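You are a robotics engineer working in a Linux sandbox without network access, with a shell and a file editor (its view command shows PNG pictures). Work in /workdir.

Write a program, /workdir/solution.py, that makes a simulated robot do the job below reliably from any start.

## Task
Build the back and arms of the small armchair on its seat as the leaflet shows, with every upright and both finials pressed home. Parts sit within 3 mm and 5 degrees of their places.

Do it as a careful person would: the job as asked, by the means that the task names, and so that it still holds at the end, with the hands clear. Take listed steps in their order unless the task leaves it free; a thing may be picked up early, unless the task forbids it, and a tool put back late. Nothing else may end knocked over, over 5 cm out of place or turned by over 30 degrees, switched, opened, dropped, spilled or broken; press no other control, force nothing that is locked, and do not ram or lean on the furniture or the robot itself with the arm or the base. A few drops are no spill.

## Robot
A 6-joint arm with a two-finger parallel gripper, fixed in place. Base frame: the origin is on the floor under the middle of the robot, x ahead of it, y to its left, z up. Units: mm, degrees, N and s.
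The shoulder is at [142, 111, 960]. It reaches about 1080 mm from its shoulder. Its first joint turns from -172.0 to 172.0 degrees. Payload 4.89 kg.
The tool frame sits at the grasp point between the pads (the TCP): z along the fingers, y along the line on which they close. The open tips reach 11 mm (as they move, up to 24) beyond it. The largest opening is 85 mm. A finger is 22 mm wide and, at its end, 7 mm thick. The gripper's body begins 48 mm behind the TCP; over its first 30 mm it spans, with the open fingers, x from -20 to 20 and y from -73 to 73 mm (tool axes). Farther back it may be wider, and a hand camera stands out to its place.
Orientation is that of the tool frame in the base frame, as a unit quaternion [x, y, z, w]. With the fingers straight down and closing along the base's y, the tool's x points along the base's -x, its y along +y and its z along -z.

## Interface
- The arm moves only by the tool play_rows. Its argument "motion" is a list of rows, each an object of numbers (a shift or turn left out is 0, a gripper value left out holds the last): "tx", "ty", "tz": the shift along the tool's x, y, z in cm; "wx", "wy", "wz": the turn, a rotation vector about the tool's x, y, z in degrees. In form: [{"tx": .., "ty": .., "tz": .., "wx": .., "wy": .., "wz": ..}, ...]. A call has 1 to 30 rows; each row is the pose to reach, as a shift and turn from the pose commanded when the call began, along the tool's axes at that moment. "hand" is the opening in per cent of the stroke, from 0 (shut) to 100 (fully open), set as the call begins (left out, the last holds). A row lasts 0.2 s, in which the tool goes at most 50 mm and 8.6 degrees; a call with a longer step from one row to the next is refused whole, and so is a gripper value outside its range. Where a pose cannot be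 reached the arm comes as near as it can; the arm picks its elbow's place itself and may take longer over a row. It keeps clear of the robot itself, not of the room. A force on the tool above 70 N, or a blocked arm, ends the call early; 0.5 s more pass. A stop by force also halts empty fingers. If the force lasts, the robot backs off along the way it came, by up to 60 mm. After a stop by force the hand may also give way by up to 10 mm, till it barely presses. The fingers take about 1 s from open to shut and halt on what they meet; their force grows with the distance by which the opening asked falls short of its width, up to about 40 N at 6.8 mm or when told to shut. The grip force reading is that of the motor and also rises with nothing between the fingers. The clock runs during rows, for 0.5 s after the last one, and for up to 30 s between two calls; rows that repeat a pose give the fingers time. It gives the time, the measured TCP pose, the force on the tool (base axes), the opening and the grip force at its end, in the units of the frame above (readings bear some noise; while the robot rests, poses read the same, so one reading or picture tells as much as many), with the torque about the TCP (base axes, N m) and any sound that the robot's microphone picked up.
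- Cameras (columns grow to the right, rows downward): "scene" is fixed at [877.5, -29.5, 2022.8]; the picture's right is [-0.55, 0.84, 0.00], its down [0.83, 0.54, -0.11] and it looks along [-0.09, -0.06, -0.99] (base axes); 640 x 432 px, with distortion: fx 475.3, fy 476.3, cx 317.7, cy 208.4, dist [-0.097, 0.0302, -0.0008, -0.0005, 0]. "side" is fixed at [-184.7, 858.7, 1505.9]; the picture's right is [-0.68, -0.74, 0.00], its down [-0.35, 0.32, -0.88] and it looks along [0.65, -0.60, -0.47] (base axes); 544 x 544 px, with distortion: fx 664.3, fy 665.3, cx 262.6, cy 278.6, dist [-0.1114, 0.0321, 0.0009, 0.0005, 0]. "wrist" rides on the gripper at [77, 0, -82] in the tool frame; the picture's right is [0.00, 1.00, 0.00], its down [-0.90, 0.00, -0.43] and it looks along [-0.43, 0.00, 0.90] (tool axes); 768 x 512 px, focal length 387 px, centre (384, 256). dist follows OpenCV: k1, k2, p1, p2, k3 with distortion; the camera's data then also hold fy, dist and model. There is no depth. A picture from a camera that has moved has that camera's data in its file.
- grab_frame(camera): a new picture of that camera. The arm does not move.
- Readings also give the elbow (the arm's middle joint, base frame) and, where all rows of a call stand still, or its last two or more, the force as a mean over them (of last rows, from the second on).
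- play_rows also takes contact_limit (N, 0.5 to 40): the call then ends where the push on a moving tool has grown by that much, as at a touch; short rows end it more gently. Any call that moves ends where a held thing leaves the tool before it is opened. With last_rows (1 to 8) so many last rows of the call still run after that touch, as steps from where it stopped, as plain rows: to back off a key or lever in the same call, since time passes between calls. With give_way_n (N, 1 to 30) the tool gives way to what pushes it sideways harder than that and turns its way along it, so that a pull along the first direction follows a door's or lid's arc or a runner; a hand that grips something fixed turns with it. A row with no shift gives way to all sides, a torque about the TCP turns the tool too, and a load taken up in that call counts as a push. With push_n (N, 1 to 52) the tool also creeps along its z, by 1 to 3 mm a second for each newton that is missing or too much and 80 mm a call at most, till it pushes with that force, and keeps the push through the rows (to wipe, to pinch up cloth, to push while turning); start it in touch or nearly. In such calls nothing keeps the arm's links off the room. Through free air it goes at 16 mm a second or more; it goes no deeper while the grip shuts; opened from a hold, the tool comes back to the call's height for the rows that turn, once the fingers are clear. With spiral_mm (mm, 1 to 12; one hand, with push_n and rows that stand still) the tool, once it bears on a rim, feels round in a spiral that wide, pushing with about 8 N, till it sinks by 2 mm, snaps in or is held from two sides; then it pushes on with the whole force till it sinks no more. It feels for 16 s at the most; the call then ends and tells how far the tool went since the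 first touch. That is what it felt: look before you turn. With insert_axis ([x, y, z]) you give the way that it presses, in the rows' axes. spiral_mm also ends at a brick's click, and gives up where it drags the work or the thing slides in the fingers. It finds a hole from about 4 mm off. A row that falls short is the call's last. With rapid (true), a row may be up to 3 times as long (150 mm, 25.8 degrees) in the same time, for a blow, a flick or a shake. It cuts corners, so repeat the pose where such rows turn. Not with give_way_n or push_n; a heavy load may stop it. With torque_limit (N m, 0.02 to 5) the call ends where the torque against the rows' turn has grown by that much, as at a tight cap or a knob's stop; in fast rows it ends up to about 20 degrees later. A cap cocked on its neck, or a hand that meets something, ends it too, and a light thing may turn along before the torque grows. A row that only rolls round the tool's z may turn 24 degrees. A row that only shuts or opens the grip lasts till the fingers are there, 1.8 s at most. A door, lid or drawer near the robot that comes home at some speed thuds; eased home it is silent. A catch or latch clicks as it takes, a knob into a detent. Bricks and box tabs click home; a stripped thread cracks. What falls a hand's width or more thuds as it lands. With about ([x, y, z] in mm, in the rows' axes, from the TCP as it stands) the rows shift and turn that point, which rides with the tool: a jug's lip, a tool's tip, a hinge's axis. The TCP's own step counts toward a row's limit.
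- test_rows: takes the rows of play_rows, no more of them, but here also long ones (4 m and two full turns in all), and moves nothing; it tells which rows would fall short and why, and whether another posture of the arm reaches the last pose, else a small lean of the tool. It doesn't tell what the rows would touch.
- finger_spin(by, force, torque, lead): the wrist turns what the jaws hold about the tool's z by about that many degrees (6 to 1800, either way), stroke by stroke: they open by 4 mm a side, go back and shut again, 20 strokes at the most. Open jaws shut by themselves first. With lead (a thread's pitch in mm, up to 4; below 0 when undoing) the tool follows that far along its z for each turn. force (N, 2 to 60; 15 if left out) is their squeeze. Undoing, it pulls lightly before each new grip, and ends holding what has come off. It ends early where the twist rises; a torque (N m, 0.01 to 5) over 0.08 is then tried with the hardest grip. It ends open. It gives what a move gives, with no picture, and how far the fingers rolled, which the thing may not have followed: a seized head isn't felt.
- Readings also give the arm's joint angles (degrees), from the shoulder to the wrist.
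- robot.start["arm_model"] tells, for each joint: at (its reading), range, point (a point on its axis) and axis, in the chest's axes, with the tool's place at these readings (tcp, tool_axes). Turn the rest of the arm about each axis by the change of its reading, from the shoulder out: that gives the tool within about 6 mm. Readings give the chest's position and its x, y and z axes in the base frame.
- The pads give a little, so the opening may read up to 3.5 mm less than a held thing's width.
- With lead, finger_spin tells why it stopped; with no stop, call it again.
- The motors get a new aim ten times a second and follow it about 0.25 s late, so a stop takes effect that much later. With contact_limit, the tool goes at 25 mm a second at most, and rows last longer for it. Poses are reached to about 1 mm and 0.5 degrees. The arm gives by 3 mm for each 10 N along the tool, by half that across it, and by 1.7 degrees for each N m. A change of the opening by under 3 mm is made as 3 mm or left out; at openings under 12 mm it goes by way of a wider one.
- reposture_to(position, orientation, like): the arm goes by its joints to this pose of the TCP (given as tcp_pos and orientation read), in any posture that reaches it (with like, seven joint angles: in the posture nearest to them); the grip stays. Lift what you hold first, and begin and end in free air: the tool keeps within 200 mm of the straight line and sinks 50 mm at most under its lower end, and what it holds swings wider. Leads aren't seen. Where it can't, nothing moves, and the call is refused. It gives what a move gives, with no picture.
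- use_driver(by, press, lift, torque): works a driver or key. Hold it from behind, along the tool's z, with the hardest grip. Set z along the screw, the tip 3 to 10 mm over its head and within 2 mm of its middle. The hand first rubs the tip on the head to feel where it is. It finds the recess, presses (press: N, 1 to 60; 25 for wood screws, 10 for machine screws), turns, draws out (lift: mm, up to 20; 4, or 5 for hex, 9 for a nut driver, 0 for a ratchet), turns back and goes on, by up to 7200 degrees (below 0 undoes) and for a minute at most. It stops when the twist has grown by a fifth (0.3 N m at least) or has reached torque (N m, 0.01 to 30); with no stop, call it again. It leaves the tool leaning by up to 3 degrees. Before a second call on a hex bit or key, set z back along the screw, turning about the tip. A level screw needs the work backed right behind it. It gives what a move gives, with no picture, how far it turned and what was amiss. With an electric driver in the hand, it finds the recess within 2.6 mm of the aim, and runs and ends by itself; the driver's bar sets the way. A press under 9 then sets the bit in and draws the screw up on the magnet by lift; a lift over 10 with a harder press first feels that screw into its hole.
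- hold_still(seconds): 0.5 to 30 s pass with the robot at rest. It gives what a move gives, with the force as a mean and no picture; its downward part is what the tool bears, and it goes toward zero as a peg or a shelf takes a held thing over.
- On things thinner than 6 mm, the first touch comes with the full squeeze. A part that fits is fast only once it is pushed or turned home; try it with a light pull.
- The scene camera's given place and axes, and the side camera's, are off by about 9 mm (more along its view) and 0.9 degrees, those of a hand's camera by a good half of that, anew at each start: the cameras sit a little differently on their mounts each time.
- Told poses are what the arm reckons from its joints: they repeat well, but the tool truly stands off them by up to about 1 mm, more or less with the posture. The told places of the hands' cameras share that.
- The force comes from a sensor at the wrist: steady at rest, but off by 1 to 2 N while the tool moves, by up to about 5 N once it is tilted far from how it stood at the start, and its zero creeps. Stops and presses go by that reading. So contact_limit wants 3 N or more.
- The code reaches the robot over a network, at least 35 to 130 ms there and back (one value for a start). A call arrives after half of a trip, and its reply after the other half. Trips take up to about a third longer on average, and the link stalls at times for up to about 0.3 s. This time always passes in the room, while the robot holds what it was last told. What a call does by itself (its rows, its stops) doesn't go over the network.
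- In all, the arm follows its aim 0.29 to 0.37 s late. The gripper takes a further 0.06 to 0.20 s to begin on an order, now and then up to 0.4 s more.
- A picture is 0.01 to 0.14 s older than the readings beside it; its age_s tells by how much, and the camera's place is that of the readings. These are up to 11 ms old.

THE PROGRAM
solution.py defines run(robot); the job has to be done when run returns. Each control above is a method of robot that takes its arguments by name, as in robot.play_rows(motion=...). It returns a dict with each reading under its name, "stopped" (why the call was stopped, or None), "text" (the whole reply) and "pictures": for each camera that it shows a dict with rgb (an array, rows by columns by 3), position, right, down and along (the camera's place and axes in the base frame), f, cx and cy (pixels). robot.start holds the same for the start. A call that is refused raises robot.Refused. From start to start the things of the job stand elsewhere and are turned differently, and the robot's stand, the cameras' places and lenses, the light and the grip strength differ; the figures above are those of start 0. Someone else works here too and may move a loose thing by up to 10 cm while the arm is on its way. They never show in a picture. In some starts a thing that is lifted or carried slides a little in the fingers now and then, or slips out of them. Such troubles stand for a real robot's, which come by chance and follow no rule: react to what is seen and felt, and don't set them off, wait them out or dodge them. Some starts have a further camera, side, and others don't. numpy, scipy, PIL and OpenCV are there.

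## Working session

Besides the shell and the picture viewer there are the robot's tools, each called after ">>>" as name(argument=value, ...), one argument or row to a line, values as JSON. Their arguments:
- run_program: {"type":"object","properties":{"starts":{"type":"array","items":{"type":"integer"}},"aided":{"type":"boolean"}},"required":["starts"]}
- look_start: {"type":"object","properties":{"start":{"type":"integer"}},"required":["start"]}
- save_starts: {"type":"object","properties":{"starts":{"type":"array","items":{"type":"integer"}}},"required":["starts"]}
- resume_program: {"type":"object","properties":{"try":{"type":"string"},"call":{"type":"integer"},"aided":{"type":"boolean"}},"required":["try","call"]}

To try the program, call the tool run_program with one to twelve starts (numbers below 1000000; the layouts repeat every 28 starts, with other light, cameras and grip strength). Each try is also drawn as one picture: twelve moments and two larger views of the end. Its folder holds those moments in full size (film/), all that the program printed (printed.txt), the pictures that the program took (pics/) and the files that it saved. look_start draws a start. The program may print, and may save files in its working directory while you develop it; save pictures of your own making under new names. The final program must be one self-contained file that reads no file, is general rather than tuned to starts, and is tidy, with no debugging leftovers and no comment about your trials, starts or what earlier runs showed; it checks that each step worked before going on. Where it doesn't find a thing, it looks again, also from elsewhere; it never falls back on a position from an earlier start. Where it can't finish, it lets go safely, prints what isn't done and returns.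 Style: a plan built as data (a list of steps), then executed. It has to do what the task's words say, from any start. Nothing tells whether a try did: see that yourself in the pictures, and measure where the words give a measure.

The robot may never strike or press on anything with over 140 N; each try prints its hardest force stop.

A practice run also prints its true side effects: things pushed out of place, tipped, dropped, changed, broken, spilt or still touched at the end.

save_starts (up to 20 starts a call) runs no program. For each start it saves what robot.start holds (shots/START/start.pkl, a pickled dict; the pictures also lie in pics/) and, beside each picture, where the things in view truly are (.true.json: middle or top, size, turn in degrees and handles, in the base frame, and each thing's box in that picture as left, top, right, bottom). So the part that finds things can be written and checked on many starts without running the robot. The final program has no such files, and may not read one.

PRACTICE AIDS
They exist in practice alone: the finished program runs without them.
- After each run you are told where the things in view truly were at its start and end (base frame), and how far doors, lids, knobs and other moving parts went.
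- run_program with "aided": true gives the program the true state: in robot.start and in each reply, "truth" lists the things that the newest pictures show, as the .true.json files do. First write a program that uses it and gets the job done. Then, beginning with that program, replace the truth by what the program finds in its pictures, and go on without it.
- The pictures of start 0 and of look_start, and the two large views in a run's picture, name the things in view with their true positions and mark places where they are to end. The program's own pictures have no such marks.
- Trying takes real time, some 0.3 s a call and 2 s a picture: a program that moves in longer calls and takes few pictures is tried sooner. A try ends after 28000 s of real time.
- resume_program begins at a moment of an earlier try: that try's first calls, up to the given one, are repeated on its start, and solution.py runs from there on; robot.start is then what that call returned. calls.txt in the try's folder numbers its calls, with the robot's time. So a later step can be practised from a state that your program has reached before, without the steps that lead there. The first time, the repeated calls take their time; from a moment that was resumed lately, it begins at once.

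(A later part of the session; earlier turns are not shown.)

```bash
cd /workdir; cat dev/p2_vision.py
```

```text
# ---------------------------------------------------------------- seeing

TABLE_AREA = (480, -900, 1300, 760)
TABLE_TINT = (-0.16, -0.07)
GLARE = 220
FINGER_ROW = 288


class View:
    """A picture with its camera; rows from `last_row` on are hidden by the fingers."""

    def __init__(self, picture, last_row=None):
        self.told = np.eye(4)
        axes = np.array([picture["right"], picture["down"], picture["along"]], float).T
        self.told[:3, :3] = Rotation.from_matrix(axes).as_matrix()
        self.told[:3, 3] = picture["position"]
        self.pose = self.told
        self.focus = np.array([picture["f"], picture.get("fy", picture["f"])])
        self.centre = np.array([picture["cx"], picture["cy"]])
        self.distortion = picture.get("dist", np.zeros(5))
        self.rgb = np.asarray(picture["rgb"], np.float32)
        self.size = np.array([self.rgb.shape[1], last_row or self.rgb.shape[0]])

    @property
    def eye(self):
        return self.pose[:3, 3]

    def project(self, points):
        local = (np.asarray(points) - self.eye) @ self.pose[:3, :3]
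        x, y = np.moveaxis(local[..., :2] / np.maximum(local[..., 2:], 1), -1, 0)
        k1, k2, p1, p2, k3 = self.distortion
        r2 = np.minimum(x * x + y * y, 2)
        gain = 1 + r2 * (k1 + r2 * (k2 + r2 * k3))
        bent = np.stack([x * gain + 2 * p1 * x * y + p2 * (r2 + 2 * x * x),
                         y * gain + 2 * p2 * x * y + p1 * (r2 + 2 * y * y)], axis=-1)
        return bent * self.focus + self.centre

    def on_level(self, pixel, z):
        sight = self.pose[:3, :3] @ np.r_[(pixel - self.centre) / self.focus, 1]
        return self.eye + sight * (z - self.eye[2]) / sight[2]

    def shows(self, pixels, border=2):
        return np.all((pixels > border) & (pixels < self.size - border), axis=-1)

    @staticmethod
    def sample(image, pixels):
        return map_coordinates(image, [pixels[..., 1], pixels[..., 0]], order=1, mode="nearest")

    def tints(self):
        """Red over green and red over blue, counted from the table's own colour."""
        red, green, blue = np.moveaxis(cv2.GaussianBlur(self.rgb, (0, 0), 0.6) + 6, -1, 0)
        red = np.where(red > 250, np.maximum(red, 0.96 * green ** 2 / blue), red)  # as it was before glare cut it off
        tints = np.stack([(red - green) / (red + green), (red - blue) / (red + blue)], axis=-1)
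        table = tints[green ** 2 > 1.35 * red * blue]
        return np.moveaxis(tints - (np.median(table, axis=0) if len(table) > 5000 else TABLE_TINT), -1, 0)

    def woodness(self):
        """1 on wood, -1 on anything else."""
        over_green, over_blue = self.tints()
        return np.clip(np.minimum((over_green - 0.14) / 0.04, (over_blue - 0.15) / 0.05), -1, 1)

    def greenness(self):
        """1 on the bare table, 0 on anything else."""
        over_green, over_blue = self.tints()
        return 1.0 * ((over_green < 0.055) & (np.abs(over_blue) < 0.1))

    def brightness(self):
        return cv2.GaussianBlur(self.rgb[..., 1:].mean(axis=2), (0, 0), 0.5)


class Chart:
    """A grid over a level plane."""

    def __init__(self, area, cell, z=0.0):
        self.corner, self.cell, self.z = np.array(area[:2], float), cell, z
        x, y = np.meshgrid(np.arange(area[0], area[2], cell), np.arange(area[1], area[3], cell))
        self.points = np.stack([x, y, np.full(x.shape, float(z))], axis=-1)
        self.shape = x.shape

    @classmethod
    def around(cls, point, span, cell, z=0.0):
        half = cell * np.ceil(span / cell)
        return cls((*(point[:2] - half), *(point[:2] + half + cell / 2)), cell, z)

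    def shift(self, pose):
        self.points, self.corner = moved(pose, self.points), self.corner + pose[:2, 3]

    def cells(self, points):
        """The rows and columns under the points."""
        cells = np.round((points[:, 1::-1] - self.corner[::-1]) / self.cell).astype(int)
        return tuple(np.clip(cells, 0, np.array(self.shape) - 1).T)

    def lay_out(self, view, image):
        """The image as it falls on the plane, and 0 where the view doesn't reach."""
        pixels = view.project(self.points)
        return (view.sample(image, pixels) * view.shows(pixels, 0)).astype(np.float32)

    def paint(self, image, points, value):
        hull = cv2.convexHull(np.round((points[:, :2] - self.corner) / self.cell * 16).astype(np.int32))
        cv2.fillConvexPoly(image, hull, float(value), shift=4)

    def shadow(self, pieces, pose, eye):
        """The cells that the pieces hide from the eye."""
        mask = np.zeros(self.shape, np.float32)
        for piece in pieces:
            sight = moved(pose, piece) - eye
            self.paint(mask, eye + sight * np.clip((self.z - eye[2]) / np.minimum(sight[:, 2:], -1), 0, 8), 1)
        return mask

    def grown(self, image, margin):
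        size = 2 * int(round(margin / self.cell)) + 1
        return cv2.dilate(image, cv2.getStructuringElement(cv2.MORPH_ELLIPSE, (size, size)))

    def best_match(self, image, stencils, allowed=1):
        """The (score, x, y, yaw) at which one of the stencils, keyed by yaw, fits best."""
        best = (-np.inf, 0, 0, 0)
        for yaw, stencil in stencils:
            scores = cv2.filter2D(image, -1, stencil, borderType=cv2.BORDER_CONSTANT) * allowed
            cell = np.unravel_index(np.argmax(scores), scores.shape)
            best = max(best, (float(scores[cell]), *self.points[cell][:2], float(yaw)))
        return best


def match_shape(chart, wood, pieces, yaws, eye, anchor=None, within=np.inf):
    """Finds pieces on a chart of woodness, as they would look at the anchor or right under the eye.

    Returns the share of them that fits, and their pose.
    """
    anchor = eye if anchor is None else anchor
    base = frame(*anchor[:2], chart.z)
    reach = max(norm(piece[:, :2], axis=1).max() for piece in pieces)
    height = max(piece[:, 2].max() for piece in pieces)
    slant = (norm(anchor[:2] - eye[:2]) + reach) * height / max(eye[2] - chart.z - height, 100)
    patch = Chart.around(anchor, reach + slant + 25, chart.cell, chart.z)

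    def inside(yaw):
        return patch.shadow(pieces, base @ frame(yaw=yaw), eye)

    def stencil(yaw):
        mask = inside(yaw)
        return mask - 0.5 * (patch.grown(mask, 16) - patch.grown(mask, 4))

    allowed = norm(chart.points[..., :2] - anchor[:2], axis=-1) < within
    score, x, y, yaw = chart.best_match(wood, ((yaw, stencil(yaw)) for yaw in yaws), allowed)
    return score / np.abs(stencil(yaw)).sum(), frame(x, y, chart.z, yaw)


def match_holes(view, near, z):
    """The seat's pose to a few mm, by the pattern of its dark holes."""
    chart = Chart.around(near, 330, 2.0, z + SEAT.height)
    light = chart.lay_out(view, view.brightness())
    ground = cv2.medianBlur(np.clip(light, 0, 255).astype(np.uint8), 15).astype(np.float32)
    on_wood = cv2.medianBlur(((chart.lay_out(view, view.woodness()) > 0) | (light > GLARE)).astype(np.uint8), 15)
    dark = cv2.GaussianBlur(np.clip(1 - light / (ground + 1), 0, 0.6) * on_wood, (0, 0), 1.2)
    patch = Chart.around(np.zeros(2), 215, chart.cell)

    def stencil(yaw):
        mask = np.zeros(patch.shape, np.float32)
        for x, y, _ in moved(frame(yaw=yaw), SEAT_HOLES):
            patch.paint(mask, arc(x, y, 2), 1)
        return mask / mask.sum()

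    score, x, y, yaw = chart.best_match(dark, ((yaw, stencil(yaw)) for yaw in range(-180, 180, 2)))
    return frame(x, y, z, yaw) if score > 0.25 else None


def hole_centre(view, light, guess, radius, reach):
    """The pixel at the middle of a seat hole's mouth, or None where it doesn't show clearly near the guess."""
    patch = Chart.around(guess, reach + radius, 0.5, guess[2])
    if not view.shows(view.project(guess), 6):
        return None
    values = view.sample(light, view.project(patch.points))
    ground = np.percentile(values, 65)
    if values.min() > 0.6 * ground:
        return None
    blurred = cv2.GaussianBlur(np.minimum(values, 0.8 * ground), (0, 0), 5)
    blurred[norm(patch.points - guess, axis=-1) > reach] = ground
    centre = patch.points[np.unravel_index(blurred.argmin(), blurred.shape)].copy()
    spokes = at_height(arc(0, 0, 1, count=48), 0)
    radii = np.arange(radius + 4, radius - 3, -0.1)
    for _ in range(4):
        pixels = view.project(centre + spokes[:, None] * radii[:, None])
        values = view.sample(light, pixels)
        fall = -gaussian_filter1d(values, 2.5, axis=1, order=1)
        past_rim = np.cumsum(values < 0.66 * np.median(values[:, :8], axis=1).clip(0.8 * ground)[:, None], axis=1) > 0
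        steepest = np.argmax(past_rim[:, :-1] & (np.diff(fall, axis=1) <= 0), axis=1)
        rim = (centre + spokes * radii[steepest, None])[(steepest > 3) & view.shows(pixels[:, 20], 0), :2]
        if len(rim) < 28:
            return None
        circle = least_squares(lambda c: np.r_[norm(rim - c[:2], axis=1) - c[2], c[2] - radius], [*centre[:2], radius],
                               loss="soft_l1", f_scale=0.15)
        centre[:2] = circle.x[:2]
    clear = np.median(np.abs(circle.fun)) < 0.3 and abs(circle.x[2] - radius) < 0.7
    return view.project(centre) if clear else None


def calibrate(views, seat):
    """Fits the wrist camera's true mounting and the seat's pose to the holes in all views."""
    holes = at_height(SEAT_HOLES[:, :2], SEAT.height - CHAMFER)
    sightings = []
    for view in views:
        light = view.brightness()
        for hole, radius in zip(holes, SEAT_HOLES[:, 2]):
            pixel = hole_centre(view, light, moved(seat, hole), radius, 9)
            if pixel is not None:
                sightings.append((view, hole, pixel))
    if len(sightings) < 4 * len(views):
        raise Trouble("the seat's holes don't show clearly")

    def misfit(x):
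        pose = seat @ frame(*x[6:])
        for view in views:
            view.pose = view.told @ nudge(x[:6])
        errors = [view.project(moved(pose, hole)) - pixel for view, hole, pixel in sightings]
        return np.r_[np.ravel(errors), x[:3] / 10, x[3:6], (pose[2, 3] - TABLE_HEIGHT) / 2]

    fit = least_squares(misfit, np.zeros(10), loss="soft_l1", f_scale=0.5)
    return nudge(fit.x[:6]), seat @ frame(*fit.x[6:]), np.median(np.abs(misfit(fit.x)))


def find_edges(view, pixels, normals, span, on_green):
    """How far along each normal the clearest edge lies, and whether there is one."""
    steps = np.arange(-span - 2, span + 2.01, 0.25)
    lines = pixels[:, None] + normals[:, None] * steps[:, None]
    colours = np.stack([view.sample(view.rgb[..., c], lines) for c in range(3)], axis=-1)
    slopes = 4 * gaussian_filter1d(colours, 3, axis=1, order=1)
    strength = slopes[..., 1] - slopes[..., 0] if on_green else norm(slopes, axis=-1) / 2
    peaks = (strength >= np.roll(strength, 1, axis=1)) & (strength > np.roll(strength, -1, axis=1))
    peaks &= np.abs(steps) <= span
    best = np.argmax(peaks * np.sqrt(np.maximum(strength, 0)) * np.exp(-0.5 * (steps / span) ** 2), axis=1)
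    rows = np.arange(len(best))
    before, peak, after = (strength[rows, np.clip(best + k, 0, len(steps) - 1)] for k in (-1, 0, 1))
    offsets = steps[best] + 0.125 * (after - before) / np.maximum(2 * peak - before - after, 1e-6)
    return offsets, peaks[rows, best] & (peak > 1.5)


def fit_contour(view, shape, pose, spread, span, on_green=False, about=np.eye(4), above=-np.inf):
    """Refines a pose by the shape's contour; returns it and the share of the contour that fits.

    spread: the expected error of each shift and turn of the frame `about`; span: the search in pixels;
    above: the height in the shape's frame below which it is hidden.
    """
    x = np.zeros(7)  # the last unknown is how far blur pushes all edges outward

    def posed(x):
        return pose @ about @ nudge(x[:6] * spread) @ inverse(about)

    for search in (span, span, max(span / 2, 2), max(span / 4, 2), 2):
        eye = moved(inverse(posed(x)), view.eye)
        points, outward = shape.silhouette(eye)
        pixels, along, away = (view.project(moved(posed(x), points + 0.1 * step))
                               for step in (0, unit(np.cross(outward, points - eye)), outward))
        normals = unit(along - pixels)[:, ::-1] * [1, -1]
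        normals *= np.sign(np.sum(normals * (away - pixels), axis=1))[:, None]
        offsets, clear = find_edges(view, pixels, normals, search, on_green)
        shown = view.shows(pixels, 4) & (points[:, 2] > above)
        points, normals, edges = (a[shown & clear] for a in (points, normals, pixels + normals * offsets[:, None]))

        def misfit(x):
            return np.sum((view.project(moved(posed(x), points)) - edges) * normals, axis=1) + 0.5 * x[6]

        for _ in range(5):
            errors = misfit(x)
            slopes = np.stack([(misfit(x + 1e-3 * axis) - errors) / 1e-3 for axis in np.eye(7)], axis=1)
            weighted = slopes.T / (1 + (errors / (search / 4)) ** 2) / search
            x = x - np.linalg.solve(weighted @ slopes + np.eye(7), weighted @ errors + x)
    return posed(x), np.sum(np.abs(misfit(x)) < 1.2) / max(shown.sum(), 20)


def post_top(view, place, guesses):
    """The share of a post's top that fits, sought at some offsets from its place, and that top's middle."""
    foot = place - BACK_POST.height * UP
    fits = [fit_contour(view, BACK_POST, frame(*foot + guess), [2, 2, 0, 0, 0, 0], 10, above=BACK_POST.height - 12)
            for guess in guesses]
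    pose, share = max(fits, key=lambda fit: fit[1])
    return share, moved(pose, BACK_POST.height * UP)


def turned_as_seen(view, pose):
    """The rail's pose, turned over if need be: only the spindles' holes tell its underside from its top."""
    top_shows, row = moved(inverse(pose), view.eye)[2] > 0, np.array(SPINDLE_ROW)
    spots = [moved(pose, at_height(bowed(y, 0), CREST_RAIL.height * top_shows)) for y in (row, row + 19)]
    holes, wood = view.sample(view.brightness() + 1, view.project(spots))
    return pose @ frame(z=CREST_RAIL.height, roll=180) if (np.median(holes / wood) < 0.8) == top_shows else pose


def table_top(view):
    """A chart of the table's area, and the cells of it that the table covers."""
    chart = Chart(TABLE_AREA, 4.0, TABLE_HEIGHT)
    green = (chart.lay_out(view, view.greenness()) > 0.5).astype(np.uint8)
    _, labels, stats, _ = cv2.connectedComponentsWithStats(cv2.morphologyEx(green, cv2.MORPH_OPEN, np.ones((7, 7))))
    areas = stats[:, cv2.CC_STAT_AREA]
    if len(areas) < 2:
        raise Trouble("the table isn't to be seen")
    top = np.zeros(chart.shape, np.float32)
    chart.paint(top, chart.points[(labels > 0) & (areas[labels] > areas[1:].max() / 5)], 1)
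    return chart, top


class Survey:
    """Where a picture shows wood on the table."""

    def __init__(self, view, chart, top):
        self.view, self.chart = view, chart
        wood = chart.lay_out(view, view.woodness())
        self.wood = np.where(chart.grown(top, 30) > 0, wood, -1)
        bare = chart.lay_out(view, view.greenness()) > 0.5
        self.paper = top * np.where(bare | (wood > 0), -1, 1).astype(np.float32)

    def discount(self, thing):
        """Leaves a known thing out of later searches."""
        known = self.chart.grown(self.chart.shadow(thing.pieces(), thing.place, self.view.eye), 6) > 0
        self.wood[known] = np.minimum(self.wood[known], 0)

    def find(self, thing):
        """The pose of the best match and the share of it that fits."""
        image = self.paper if thing.shape is LEAFLET else self.wood
        own, laden = ([moved(thing.rest, piece) for piece in pieces] for pieces in (thing.shape.pieces, thing.pieces()))
        _, pose = match_shape(self.chart, image, own, range(0, 360, 6), self.view.eye)
        yaws = coordinates(pose)[3] + np.add.outer([0, 180], np.arange(-12, 13, 2)).ravel()
        share, pose = match_shape(self.chart, image, laden, yaws, self.view.eye, pose[:3, 3], 200)
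        return pose @ thing.rest, share
```

```bash
cd /workdir; cat dev/p3_motion.py
```

```text
# ---------------------------------------------------------------- moving

BASE_AXIS = np.array([60.0, 0.0, 960.0])
ARM_LENGTH, WRIST_OFFSET, WRIST_LINK, TOOL_LENGTH = 817.0, 134.0, 99.7, 241.7
CAMERA = np.array([77.0, 0.0, -82.0])
SIGHT = unit(np.array([-0.16, 0.0, 1.0]))
STROKE = 85.0
CLEARANCE = 24


def tool_pose(point, yaw, lean):
    """The fingers at a point, leaning toward a heading, with the camera behind them."""
    return frame(*point, yaw, lean) @ FINGERS_DOWN


def backed(pose, distance):
    return pose @ frame(z=-distance)


def advanced(pose, distance):
    """A tool pose shifted level along its heading."""
    return frame(*moved(frame(yaw=coordinates(pose @ FINGERS_DOWN)[3]), (distance, 0, 0))) @ pose


def bearing(point):
    return np.degrees(np.arctan2(point[1] - BASE_AXIS[1], point[0] - BASE_AXIS[0]))


def viewing_pose(target, yaw, lean, distance):
    """The tool pose that has the target in the middle of the picture's free part."""
    return tool_pose(target, yaw, lean) @ frame(*-(CAMERA + distance * SIGHT))


def in_sight(pose, points):
    """Whether the wrist camera shows all points clear of the fingers from this tool pose."""
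    x, y, z = (moved(inverse(pose), points) - CAMERA).T
    return np.all((x < 0.09 * z) & (x > -0.52 * z) & (np.abs(y) < 0.85 * z))


def posture(pose):
    """The arm at this tool pose: spare reach, first joint, wrist bend, last joint, wrist housings."""
    axis = pose[:3, 2]
    wrist = pose[:3, 3] - TOOL_LENGTH * axis - BASE_AXIS
    swing = np.arctan2(wrist[1], wrist[0]) - np.arcsin(min(WRIST_OFFSET / norm(wrist[:2]), 1))
    left = np.array([-np.sin(swing), np.cos(swing), 0])
    out = unit(np.cross(axis, left))
    housings = wrist - WRIST_LINK * out - np.outer([0, 0.5, 1], WRIST_OFFSET * left)
    roll = -np.degrees(np.arctan2(-out @ pose[:3, 1], -out @ pose[:3, 0]))
    return (ARM_LENGTH - norm(housings[2]), np.degrees(swing), np.degrees(np.arccos(left @ axis)), roll,
            np.vstack([housings, wrist - WRIST_LINK / 2 * out, wrist]) + BASE_AXIS)


def reachable(pose, spare=5):
    slack, _, bend, roll, _ = posture(pose)
    return spare < slack < 600 and 22 < bend < 158 and abs(roll) < 164


def block(low, high):
    axes = [np.linspace(a, b, int(np.ceil((b - a) / 9)) + 1) for a, b in zip(low, high)]
    return np.stack(np.meshgrid(*axes), axis=-1).reshape(-1, 3)


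def tip_reach(gap):
    """How far the finger tips stand out beyond the TCP."""
    return 24 - 13 * (gap / STROKE) ** 2


@lru_cache(maxsize=None)
def hand_points(gap):
    """Points all over the gripper and its camera, in the tool frame."""
    tip, half = tip_reach(gap), gap / 2
    stations = np.array([(tip, 11, half + 7.5), (tip - 20, 11, half + 8), (tip - 36, 12, half + 16),
                         (tip - 46, 14, half + 31), (tip - 57, 19, half + 35),
                         (-58 - gap / 4, 19, 62 + gap / 8), (-98, 19, 62 + gap / 8)])
    levels = np.arange(tip, -98, -4)
    depths, widths = (np.interp(-levels, -stations[:, 0], column) for column in stations.T[1:])
    finger = np.vstack([block((-depth, half, z), (depth, width, z)) for z, depth, width in zip(levels, depths, widths)])
    body = np.vstack([at_height(arc(0, 0, 40, count=20), z) for z in range(-95, -250, -12)])
    return np.vstack([finger, finger * [1, -1, 1], body,
                      block((-56, -18, -125), (-32, 18, -76)), block((40, -14, -122), (98, 14, -80))])


class Relief:
    """The height of everything on the table, for keeping the hand clear."""

    def __init__(self, table, things):
        self.chart = Chart(TABLE_AREA, 3.0)
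        self.table = table
        self.heights = np.full(self.chart.shape, table, np.float32)
        pieces = [moved(thing.place, piece) for thing in things for piece in thing.shape.pieces]
        for piece in sorted(pieces, key=lambda piece: piece[:, 2].max()):
            self.chart.paint(self.heights, piece, piece[:, 2].max())
        self.widened = {}

    def room(self, points, margin):
        """The least height of the points over anything within the margin around them."""
        if margin not in self.widened:
            self.widened[margin] = self.chart.grown(self.heights, margin)
        return (points[:, 2] - self.widened[margin][self.chart.cells(points)]).min()

    def allows(self, pose, points, margin, over=None, spare=5):
        """Whether the arm reaches this pose with these points of the tool frame and its wrist clear."""
        return (reachable(pose, spare) and self.room(posture(pose)[4], 70) > 70
                and self.room(moved(pose, points), margin) > (margin if over is None else over))

    def leeway(self, poses, points):
        """The widest margin that the hand has at all these poses, or 0."""
        fitting = takewhile(lambda margin: all(self.allows(pose, points, margin, 2) for pose in poses), (3, 6, 9, 12))
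        return max(fitting, default=0)


def hand_coordinates(pose):
    """Coordinates of a tool pose, with the yaw counted the way the last joint can turn to it."""
    values = coordinates(pose @ FINGERS_DOWN)
    _, swing, _, roll, _ = posture(pose)
    values[3] = swing - roll + wrapped(values[3] - swing + roll)
    return values


def between(a, b, step, turn, eased=False):
    """Tool poses on the line between two sets of hand coordinates."""
    count = max(norm(b[:3] - a[:3]) / step, np.abs(b[3:] - a[3:]).sum() / turn)
    count = int(count * (1.6 if eased else 1)) + 1 + eased
    shares = np.arange(1, count + 1) / count
    if eased:
        shares = (1 - np.cos(np.pi * shares)) / 2
    return [frame(*(a + share * (b - a))) @ FINGERS_DOWN for share in shares]


def route(start, goal, relief, points):
    """Corners of a free way, or None: straight, or else up, drawn in toward the base as need be, and down."""
    a, b = hand_coordinates(start), hand_coordinates(goal)
    known = {}

    def free(first, last, margin=CLEARANCE):
        key = (*first, *last, margin)
        if key not in known:
            known[key] = all(relief.allows(pose, points, margin, spare=1) for pose in between(first, last, 9, 3))
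        return known[key]

    def ways_out(end, height):
        for pull in (0, 60, 120, 200, 280):
            top = end - np.r_[pull * unit(end[:2] - BASE_AXIS[:2]), min(end[2] - height, 0), 0, 0, 0]
            for share in (1, 0.5, 0) if pull else (1,):
                corner = np.r_[end[:2], end[2] + share * (top[2] - end[2]), end[3:]]
                if free(top, top) and free(end, corner, 2) and free(corner, top, 2):
                    yield pull, [corner, top]
                    break

    if free(a, b):
        return [a, b]
    for height in relief.table + np.arange(90, 500, 25):
        pairs = [(pull_a + pull_b, [a, *out, *back[::-1], b])
                 for pull_a, out in ways_out(a, height) for pull_b, back in ways_out(b, height)]
        for _, corners in sorted(pairs, key=lambda pair: pair[0]):
            if free(corners[2], corners[3]):
                return corners
    return None


class Hand:
    """The gripper, moved relative to its measured pose."""

    def __init__(self, robot):
        self.robot, self.reading = robot, robot.start
        self.heard = ""
        self.load = []
        self.free_force = np.zeros(3)

    @property
    def place(self):
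        pose = frame(*self.reading["tcp_pos"])
        pose[:3, :3] = Rotation.from_quat(self.reading["orientation"]).as_matrix()
        return pose

    @property
    def gap(self):
        return self.reading["finger_gap"]

    @property
    def force(self):
        return np.array(self.reading.get("mean force", self.reading["contact_force"]))

    @property
    def push(self):
        return self.force - self.free_force

    def tare(self):
        """Takes the present force as that of free air, and listens afresh."""
        self.free_force, self.heard = self.force, ""

    def play(self, steps, **options):
        """Plays shifts and turns in the tool's axes; returns whether they ran to their end."""
        names = ("tx", "ty", "tz", "wx", "wy", "wz")
        rows = [dict(zip(names, map(float, step / [10, 10, 10, 1, 1, 1]))) for step in np.array(steps)]
        try:
            self.reading = self.robot.play_rows(motion=rows, **options)
        except self.robot.Refused as refusal:
            raise Trouble(f"a move was refused ({refusal})") from refusal
        self.heard += str(self.reading.get("heard", ""))
        return not self.reading["stopped"]

    def glide(self, goal, step=40, **options):
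        """Moves straight through free air."""
        poses = between(hand_coordinates(self.place), hand_coordinates(goal), step, 7, eased=True)
        for first in range(0, len(poses), 28):
            steps = [difference(self.place, pose) for pose in poses[first:first + 28]]
            if not self.play(steps + steps[-1:] * 2, **options):
                raise Trouble(f"the hand was {self.reading['stopped']}")
        if norm(self.place[:3, 3] - goal[:3, 3]) > 12:
            raise Trouble("the hand fell short of its goal")

    def settle(self, goal):
        """Glides gently to the goal and trims off what error is left."""
        for _ in range(3):
            self.glide(goal, 12, contact_limit=8)
            error = difference(self.place, goal)
            if norm(error[:3]) < 0.7 and norm(error[3:]) < 0.3:
                return

    def shift(self, way, step, limit=None):
        """Moves by a vector in base axes; returns False where the push against it grew by the limit."""
        count = int(norm(way) / step) + 1
        local = np.r_[way @ self.place[:3, :3], 0, 0, 0] / count
        before = self.force
        for done in range(0, count, 27):
            steps = [local * (k + 1) for k in range(min(27, count - done))]
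            if not self.play(steps + steps[-1:] * 3, **({"contact_limit": limit} if limit else {})):
                return False
            if limit and (before - self.force) @ unit(way) > limit - 1:
                return False
        return True

    def lift(self, height):
        """Moves up; returns False where something holds the hand down or the load leaves it."""
        level = self.place[2, 3] + height
        for _ in range(8):
            if self.shift((level - self.place[2, 3]) * UP, 3, limit=6):
                return True
            if self.push[2] < -5 or "left the tool" in str(self.reading["stopped"]):
                break
        return False

    def press(self, most, rocking=()):
        """Pushes down ever harder, then rocks by these shifts, until a joint snaps; returns whether it did."""
        pushes = [0, 0]
        for _ in range(14):
            pushes.append(self.push[2])
            sliding = 10 < pushes[-1] < pushes[-3] + 1 or pushes[-1] < max(pushes) - 12
            if "snap" in self.heard or pushes[-1] > most or sliding:
                break
            self.shift(-2.5 * UP, 1)
        for way in rocking:
            if "snap" not in self.heard and self.push[2] > 10:
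                self.shift(way, 1)
        self.relax()
        return "snap" in self.heard

    def relax(self):
        """Gives way until the force is back at its value in free air."""
        for _ in range(4):
            if norm(self.push) < 3.5:
                return
            self.shift(self.push * [0.2, 0.2, 0.4], 3)

    def set_gap(self, gap):
        self.play(np.zeros((7, 6)), hand=float(min(100, 100 * gap / STROKE)))
```

```bash
cd /workdir; sed -n 1,430p dev/p4_job.py
```

```text
# ---------------------------------------------------------------- choosing grips

APPROACH = 75
LIFT = 45
HOVER = 30


@dataclass(frozen=True, eq=False)
class Grip:
    """A way to hold a part, in the part's frame.

    pose: the tool; hinge: the pads' middle, y along the closing line; cost: how little it is liked.
    With a roll, the hand comes in leaning sideways and the part tips to suit as the fingers shut.
    """
    pose: np.ndarray
    hinge: np.ndarray
    width: float
    cost: float = 0.0
    roll: float = 0.0

    @property
    def opening(self):
        return round(self.width + 12 + abs(self.roll) / 2)

    @property
    def entry(self):
        return self.hinge @ frame(roll=self.roll) @ inverse(self.hinge) @ self.pose


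def tips_at(point, yaw, lean, gap):
    """The tool pose that has the lowest edge of the finger tips at a point."""
    return tool_pose(point, yaw, lean) @ frame(-11 * np.sign(lean), 0, -tip_reach(gap))


def tip_grip(shape, x, y, z, yaw, lean, width, cost, roll=0):
    """A grip on a board with the finger tips, which come down to the height z; the pads bear evenly around x, y."""
    angle, depth = np.radians(abs(lean)), shape.height - z
    ahead = min(22 * np.cos(angle), depth / np.tan(angle)) if lean else 0
    behind = min(37 * np.sin(angle), depth * np.tan(angle))
    edge = moved(frame(x, y, z, yaw), (np.sign(lean) * (behind - ahead) / 2, 0, 0))
    return Grip(tips_at(edge, yaw, lean, width), frame(x, y, z + 10, yaw), width, cost, roll)


def standing_grip(shape, station, lean, setback, cost):
    """A grip on a turning that stands upright, at some height on it."""
    width = 2 * shape.radius(station + np.arange(-14, 15)).max()
    return Grip(backed(tool_pose(station * UP, 0, lean), setback), frame(z=station), width, cost)


def lying_grips(shape, makeshift):
    """Ways to hold a turning that lies on its side; leaning toward its foot lets the hand stand it up."""
    if makeshift:
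        ways = product(shape.held_at + np.array([0, -25, 25, 50, 80, 110]), (0, 180), range(-45, 46, 15))
    else:
        ways = product([shape.held_at], [0], (-45, -55))
    for station, yaw, lean in ways:
        if 15 < station < shape.height - 10:
            pose = tips_at((moved(shape.flat, station * UP)[0], 0, 2.5), yaw, lean, 2 * shape.radius(station))
            yield Grip(inverse(shape.flat) @ pose, frame(z=station), 2 * shape.radius(station),
                       abs(station - shape.held_at) / 15 + abs(lean) / 15)


def rail_grips(makeshift, lying):
    """Ways to hold the rail. One that lies on its side is scooped up where it curves off the table."""
    leans = range(-45, 31 if makeshift else 16, 15)
    if lying and makeshift:
        for rest, y, yaw, lean in product(CREST_RAIL.rests[1:], (0, -30, 30), (-90, 90), leans):
            section = moved(rest, Board.solid(rail_outline(np.array([y])), CREST_RAIL.height))
            point, width = (*section.mean(axis=0)[:2], section[:, 2].max() - 15), np.ptp(section[:, 0])
            yield Grip(inverse(rest) @ tips_at(point, yaw, lean, width), inverse(rest) @ frame(*point, yaw), width,
                       abs(y) / 10 + abs(lean) / 15)
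        return
    if lying:
        ways = product((0, -30, 30, -120, 120), (-45, 45))
    else:
        ways = product(range(-90, 91, 30), (0, -8, 8, -16, 16)) if makeshift else product(range(-40, 41, 10), [0])
    for (y, roll), side, lean in product(ways, (-90, 90), leans):
        yield tip_grip(CREST_RAIL, bow(y), y, 12, side + np.degrees(np.arctan(y / 277)), lean, 20.5,
                       abs(y) / 10 + abs(lean) / 15 + abs(roll) / 5, roll)


@lru_cache(maxsize=None)
def grips(shape, makeshift=False, lying=False):
    """Ways to hold a part, best first; makeshift ones only serve to bring it nearer."""
    if shape is CREST_RAIL:
        found = rail_grips(makeshift, lying)
    elif lying:
        found = lying_grips(shape, makeshift)
    elif shape is CHAIR_ARM and makeshift:
        found = [tip_grip(shape, x, 0, 3, yaw, lean, 33 - x * 0.046, abs(x + 95) / 15 + abs(lean) / 15)
                 for x, yaw, lean in product(range(-170, 0, 25), (0, 180), range(-45, 46, 15))]
    elif shape is CHAIR_ARM:
        found = [tip_grip(shape, x, 0, 3, 0, lean, 33 - x * 0.046, abs(x + 100) / 10 + abs(lean) / 15)
                 for x, lean in product((-100, -112, -125, -145), (-15, 0, 10, 20, 30))]
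    elif shape is FINIAL:
        found = [standing_grip(shape, shape.held_at, lean, 13, abs(lean - 30) / 5) for lean in (30, 20, 40)]
    else:
        found = [standing_grip(shape, shape.held_at + higher, 45, 11, higher / 12) for higher in (0, 20, 40)]
    return sorted(found, key=lambda grip: grip.cost)


def roomiest(relief, place, tool, opening, lift, spins=False):
    """A part's pose, spun about its upright axis if it may be, and the room that this leaves the hand."""
    def leeway(pose):
        way_in = [backed(pose @ tool, APPROACH * share) for share in (0, 1 / 3, 2 / 3, 1)]
        return relief.leeway([raised(pose @ tool, lift), *way_in], hand_points(opening))

    poses = [place]
    if spins and place[2, 2] > 0.9:
        poses = [frame(*place[:3, 3], bearing(place[:3, 3]) + turn) for turn in sorted(range(-75, 76, 5), key=abs)]
    return max(((pose, leeway(pose)) for pose in poses), key=lambda pair: pair[1])


def choose_grip(relief, options, source, target, lift, spins=False):
    """The best grip that works at both places, with the part's poses there, or None."""
    best, best_cost = None, np.inf
    for grip in options:
        if grip.cost - 2 < best_cost:
            start, room = roomiest(relief, source, grip.entry, grip.opening, LIFT, spins)
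            end, more_room = roomiest(relief, target, grip.pose, grip.opening, lift, spins) if room else (None, 0)
            cost = grip.cost - min(room, more_room) / 6
            if more_room and cost < best_cost:
                best, best_cost = (grip, start, end), cost
    return best


def usable(relief, options, place, lift=LIFT, spins=False):
    """The grips that work at a place."""
    return [grip for grip in options if roomiest(relief, place, grip.entry, grip.opening, lift, spins)[1]]


# ---------------------------------------------------------------- finding things

MIDWAY = tool_pose((450, 0, 1130), 0, 0)
PARKING = [tool_pose((250, y, 1130), np.sign(y) * 60, 0) for y in (-450, 450)]
LEAST_SHARE = {SEAT: 0.6, TALL_RACK: 0.6, SHORT_RACK: 0.6, CHAIR_ARM: 0.6, LEAFLET: 0.05}
SEAT_VIEWS = ((75, 5, 290), (0, 0, 290), (-75, 5, 290), (-30, 35, 260), (10, 45, 230))


class Bench:
    """The robot and what it knows of the table."""

    def __init__(self, robot):
        self.robot, self.hand = robot, Hand(robot)
        self.mount = self.scene_error = np.eye(4)
        self.table, self.table_top = TABLE_HEIGHT, None
        self.chair, self.leaflet = Thing(SEAT), Thing(LEAFLET)
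        self.racks = [stocked_rack(shape) for shape in STOCK]
        self.loose = [Thing(shape) for shape in (CHAIR_ARM, CHAIR_ARM, CREST_RAIL)]

    def relief(self, *ignored, planned=()):
        standing = [self.chair, *self.racks, self.leaflet, *self.loose, *planned]
        things = [thing for base in standing for thing in (base, *base.load)]
        return Relief(self.table, [thing for thing in things if thing not in ignored])

    def hand_with_load(self):
        return np.vstack([hand_points(round(self.hand.gap))]
                         + [moved(part.pose, part.shape.points) for part in self.hand.load])

    def way_to(self, goal):
        corners = route(self.hand.place, goal, self.relief(), self.hand_with_load())
        if corners is None:
            raise Trouble("there is no free way for the hand")
        return corners

    def travel(self, goal):
        for corner in self.way_to(goal)[1:]:
            self.hand.glide(frame(*corner) @ FINGERS_DOWN)
        self.hand.tare()

    def look(self, last_row=FINGER_ROW):
        view = View(self.robot.grab_frame(camera="wrist")["pictures"]["wrist"], last_row)
        view.pose = view.told @ self.mount
        return view

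    def look_at(self, points, yaw, lean, distance):
        """A picture of the points from the free pose nearest to the wanted one."""
        relief, middle = self.relief(), (points.min(axis=0) + points.max(axis=0)) / 2
        changes = product((0, -20, 20, -45, 45, -70, 70), (0, 10, -10, 20, -20, 30), (0, 40, 80, 140, 220))
        for turn, tilt, farther in sorted(changes, key=lambda change: np.abs(change) @ [1 / 3, 1, 1 / 4]):
            pose = viewing_pose(middle, yaw + turn, lean + tilt, distance + farther)
            if in_sight(pose, points) and relief.allows(pose, self.hand_with_load(), 30):
                self.travel(pose)
                return self.look()
        raise Trouble("there is no free place to look from")

    def overviews(self):
        """Pictures of the table: from the fixed camera with the arm drawn aside, then from the wrist."""
        for parking in sorted(PARKING, key=lambda pose: norm(pose - self.hand.place)):
            self.travel(MIDWAY)
            self.travel(parking)
            view = View(self.robot.grab_frame(camera="scene")["pictures"]["scene"])
            view.pose = self.scene_error @ view.told
            self.table_top = table_top(view)
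            yield view
        for x, y in product((700, 880), (-500, -250, 0, 250, 500)):
            point = np.array([[x, y, self.table]])
            yield self.look_at(point, bearing(point[0]), 10, 520)

    def take_stock(self, sought):
        """Finds these things roughly, wherever they are on the table; each is sought among what the others leave."""
        sought, surveys = list(sought), []
        for view in self.overviews():
            surveys.append(Survey(view, *self.table_top))
            for thing in (self.chair, *self.racks, *self.loose):
                if thing not in sought:
                    surveys[-1].discount(thing)
            while sought:
                pose, share = max((survey.find(sought[0]) for survey in surveys), key=lambda match: match[1])
                if share < LEAST_SHARE.get(sought[0].shape, 0.38):
                    break
                thing = sought.pop(0)
                thing.pose = pose
                for survey in surveys:
                    survey.discount(thing)
            else:
                return
        raise Trouble(f"the {sought[0].shape.name} isn't to be seen")

    def survey(self, _):
        """Finds all things, and calibrates the cameras on the seat."""
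        self.hand.glide(raised(self.hand.place, max(0, MIDWAY[2, 3] - self.hand.place[2, 3])))
        things = [self.chair, *self.racks, self.leaflet, *self.loose]
        self.take_stock(things)
        rough, middle = self.chair.pose, [(-70, 0, SEAT.height)]
        views = [self.look_at(moved(rough, middle), bearing(rough[:3, 3]), 10, 330)]
        seat = match_holes(views[0], rough[:3, 3], self.table)
        if seat is None:
            raise Trouble("the seat's holes aren't to be seen")
        correction = frame(*(seat - rough)[:2, 3])
        self.scene_error = correction @ self.scene_error
        self.table_top[0].shift(correction)
        for thing in things:
            thing.pose = correction @ thing.pose
        self.chair.pose = seat
        for turn, lean, distance in SEAT_VIEWS:
            views.append(self.look_at(moved(seat, middle), bearing(seat[:3, 3]) + turn, lean, distance))
        for _ in range(2):
            mount, seat, error = calibrate(views, seat)
        if error > 0.6:
            raise Trouble("the wrist camera can't be calibrated")
        self.mount, self.chair.pose, self.table = mount, seat, seat[2, 3]

    def locate(self, thing):
        """Finds a rack or a loose part exactly, near where it is thought to be; returns the picture."""
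        shape = thing.shape
        for turn, lean in ((0, 25), (-35, 15), (35, 15)):
            centre = moved(thing.pose, shape.centre)
            view = self.look_at(moved(thing.pose, np.vstack(shape.pieces)), bearing(centre) + turn, lean, 330)
            chart = Chart.around(centre, 330, 2.0, self.table)
            wood = chart.lay_out(view, view.woodness())
            for other in (self.chair, *self.racks):
                if other is not thing:
                    wood *= 1 - chart.shadow(other.pieces(), other.pose, view.eye)
            yaws, fits = coordinates(thing.pose @ inverse(thing.rest))[3] + np.arange(-15, 16, 3), []
            for rest in shape.rests if shape is CREST_RAIL else (thing.rest, frame(yaw=180) @ thing.rest):
                pieces = [moved(rest, piece) for piece in shape.pieces]
                _, rough = match_shape(chart, wood, pieces, yaws, view.eye, centre, 45)
                fits.append(fit_contour(view, shape, rough @ rest, [6, 6, 0, 0, 0, 3], 8, True, inverse(rest)))
            pose, share = max(fits, key=lambda fit: fit[1] + sum(
                fit_contour(view, part.shape, fit[0] @ part.pose, [1, 1, 0, 0, 0, 0], 3)[1] for part in thing.load))
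            if share > 0.55:
                thing.pose = pose
                if view.shows(view.project(moved(pose, np.vstack(shape.pieces)))).all():
                    return view
        raise Trouble(f"the {shape.name} isn't where it was seen")


# ---------------------------------------------------------------- handling parts

TIPPED = raised(grounded(frame(lean=60) @ CREST_RAIL.rests[-1], CREST_RAIL.points), 8)
POKES = np.vstack([np.zeros(3), at_height(arc(0, 0, 2.4, count=6), 0)])
ROCKING = np.diff(np.vstack([POKES, 1.6 * POKES[::-1]]), axis=0)

# How far a held part may be off in the fingers, as shifts and turns about the pads: while it sits firmly and after
# a slip; then the pitches that a slip may leave it at.
UPRIGHT_PLAY = ((0.5, 0.5, 0, 0.3, 1.5, 0.3), (8, 0.5, 8, 0.3, 8, 0.3), range(-36, 37, 12))
PLAY = {
    FINIAL: ((0.5, 0.5, 0, 0.3, 0.3, 0.3), (1, 0.5, 2, 0.3, 0.3, 0.3), [0]),
    CHAIR_ARM: ((2, 0.5, 0, 0.3, 1.5, 0.3), (2, 0.5, 2, 0.3, 4, 0.3), range(-36, 37, 6)),
    CREST_RAIL: ((0.5, 0.5, 0, 0.3, 1.5, 0.7), (0.5, 0.5, 2, 0.3, 4, 0.7), range(-36, 37, 6)),
}


class Workshop(Bench):
    """The bench, with ways to handle parts and to join them."""

    def __init__(self, robot):
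        super().__init__(robot)
        self.grip = None

    @property
    def held(self):
        return self.hand.load[0]

    @property
    def pads(self):
        """The grip's hinge in the held part's frame, as the part now sits."""
        pads = self.grip.hinge.copy()
        pads[:3, 3] = moved(inverse(self.grip.pose @ self.held.pose), pads[:3, 3])
        return pads

    @property
    def slide(self):
        """How far the held part has slid down in the fingers."""
        return self.pads[2, 3] - self.grip.hinge[2, 3]

    def confirm(self, part, pose, approach):
        """A last look at a part from the hand's way in, for the rail from nearer its end; returns its pose."""
        peek, behind = advanced(approach, -70), moved(inverse(approach) @ pose, part.shape.points)[:, 0].max()
        wanted = part.shape is CREST_RAIL and behind > 90 and self.relief().allows(peek, self.hand_with_load(), 12)
        self.travel(peek if wanted else approach)
        hidden = self.table + TALL_RACK.height - pose[2, 3] if part.carrier else -np.inf
        seen, share = fit_contour(self.look(), part.shape, pose, [2, 2, 0, 0, 0, 0], 8, not part.carrier,
                                  inverse(part.rest), hidden)
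        if share < 0.35 or norm(difference(pose, seen)[:3]) > 5:
            raise Trouble(f"the {part.shape.name} isn't where it was")
        if wanted:
            self.hand.glide(approach)
        return pose if part.carrier else seen

    def take(self, part, grip, pose):
        """Comes in along the fingers, shuts them on a part and lifts it."""
        hand, name = self.hand, part.shape.name
        hand.set_gap(grip.opening)
        tool = self.confirm(part, pose, backed(pose @ grip.entry, APPROACH)) @ grip.entry
        hand.settle(tool)
        hand.tare()
        hand.set_gap(0)
        if abs(hand.gap - grip.width) > 5:
            raise Trouble(f"the fingers missed the {name}")
        slack = difference(hand.place, tool)
        if part in self.loose:
            self.loose.remove(part)
        part.put(frame(slack[0], 0, slack[2]) @ inverse(grip.pose), hand)
        self.grip = grip
        hand.relax()
        if not hand.lift(LIFT):
            raise Trouble(f"the {name} doesn't come free")

    def let_go(self, pose, carrier=None):
        if carrier is None:
            self.loose.append(self.held)
        self.held.put(pose, carrier)
        self.hand.set_gap(self.grip.opening)
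        self.hand.glide(backed(self.hand.place, APPROACH), 20)

    def lose(self, part):
        part.put(NOWHERE @ part.shape.flat)
        self.loose.append(part)

    def bring(self, pose):
        """Moves the held part gently to a pose close by."""
        self.hand.settle(pose @ inverse(self.held.pose))

    def on_table(self, points):
        """Whether all points lie over the table, well within its edges."""
        chart, top = self.table_top
        return all(top[chart.cells(points + offset)].all() for offset in at_height(arc(0, 0, 32, count=4), 0))

    def free_spots(self, part, rest):
        """Poses on the bare table that a part could be put down at, the nearest first."""
        relief = self.relief(part)
        here = moved(part.place, part.shape.centre)[:2]
        spots = sorted(product(range(520, 1000, 40), range(-640, 640, 40)),
                       key=lambda spot: norm(spot - here) + 2 * max(norm(spot - BASE_AXIS[:2]), 750))
        for (x, y), turn in product(spots, (0, 30, -30, 60, -60, 90, -90, 120, -120)):
            pose = frame(x, y, self.table, bearing((x, y)) + turn) @ rest
            rim = moved(pose, part.shape.points)
            if self.on_table(rim) and relief.room(rim, 36) > -1:
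                yield pose

    def put_down(self, spot):
        """Lowers the held part onto the table; one that hangs askew in the fingers turns level as it lands."""
        tool, shape = spot @ raised(self.grip.pose, self.slide), self.held.shape
        height = LIFT + self.table - moved(tool @ self.held.pose, shape.points)[:, 2].min()
        self.travel(raised(tool, height))
        if self.hand.shift(-(height + 20) * UP, 1.5, limit=6) or self.hand.gap < 3:
            raise Trouble(f"the {shape.name} doesn't come to rest")
        self.let_go(spot)

    def relocate(self, part, options, spots):
        """Puts a part down at the first spot that one of these grips can take it to; returns whether it could."""
        relief = self.relief(part)
        options = usable(relief, options, part.pose)
        for spot in spots if options else ():
            if choice := choose_grip(relief, options, part.pose, spot, LIFT):
                grip = choice[0]
                points = np.vstack([hand_points(grip.opening), moved(inverse(grip.pose), part.shape.points)])
                if route(raised(part.pose, LIFT) @ grip.entry, raised(spot, LIFT) @ grip.pose, relief, points):
                    self.take(part, grip, part.pose)
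                    self.put_down(spot)
                    return True
        return False

    def move_aside(self, part, proper, later):
        """Puts a part where one of the proper grips will work among the later relief; returns whether it could."""
        def serves(spot):
            farther = frame(*20 * unit((spot[:3, 3] - BASE_AXIS) * [1, 1, 0])) @ spot
            return usable(later, usable(later, proper, farther), spot)

        spots = filter(serves, self.free_spots(part, part.rest))
        return self.relocate(part, grips(part.shape, True, part.lying), spots)

    def drag(self, part):
        """Draws a part that is out of reach or hemmed in nearer, with the finger tips on its top."""
        hand, relief = self.hand, self.relief(part)
        rim = moved(part.pose, part.shape.points)
        middle = moved(part.pose, part.shape.centre)
        middle -= Relief(self.table, [part]).room(middle[None], 6) * UP
        for length, turn, lean in product((55, 25), (0, -30, 30, -60, 60, -90, 90), (0, 15, 30, 45, 55)):
            way = moved(frame(yaw=bearing(middle) + turn), (-length, 0, 0))
            tool = tips_at(middle, bearing(middle), lean, 14)
            clear = all(relief.room(rim + share * way, 15 * share) > -1 for share in (0.3, 0.6, 1))
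            if clear and self.on_table(middle[None] + 2 * way) and relief.leeway(
                    [tool, raised(tool, HOVER), frame(*way) @ tool], hand_points(14)):
                hand.set_gap(14)
                self.travel(raised(tool, HOVER))
                if hand.shift(-(HOVER + 6) * UP, 1.5, limit=4):
                    raise Trouble(f"the fingers missed the {part.shape.name}")
                hand.shift(-3 * UP, 1)
                hand.shift(way, 3)
                hand.shift(HOVER * UP, 8)
                part.pose = frame(*way) @ part.pose
                return
        raise Trouble(f"the {part.shape.name} is out of reach")

    def find(self, thing):
        """Locates a thing. A rail on its side is stood up; one that is upside down is first tipped onto its side."""
        for _ in range(6):
```

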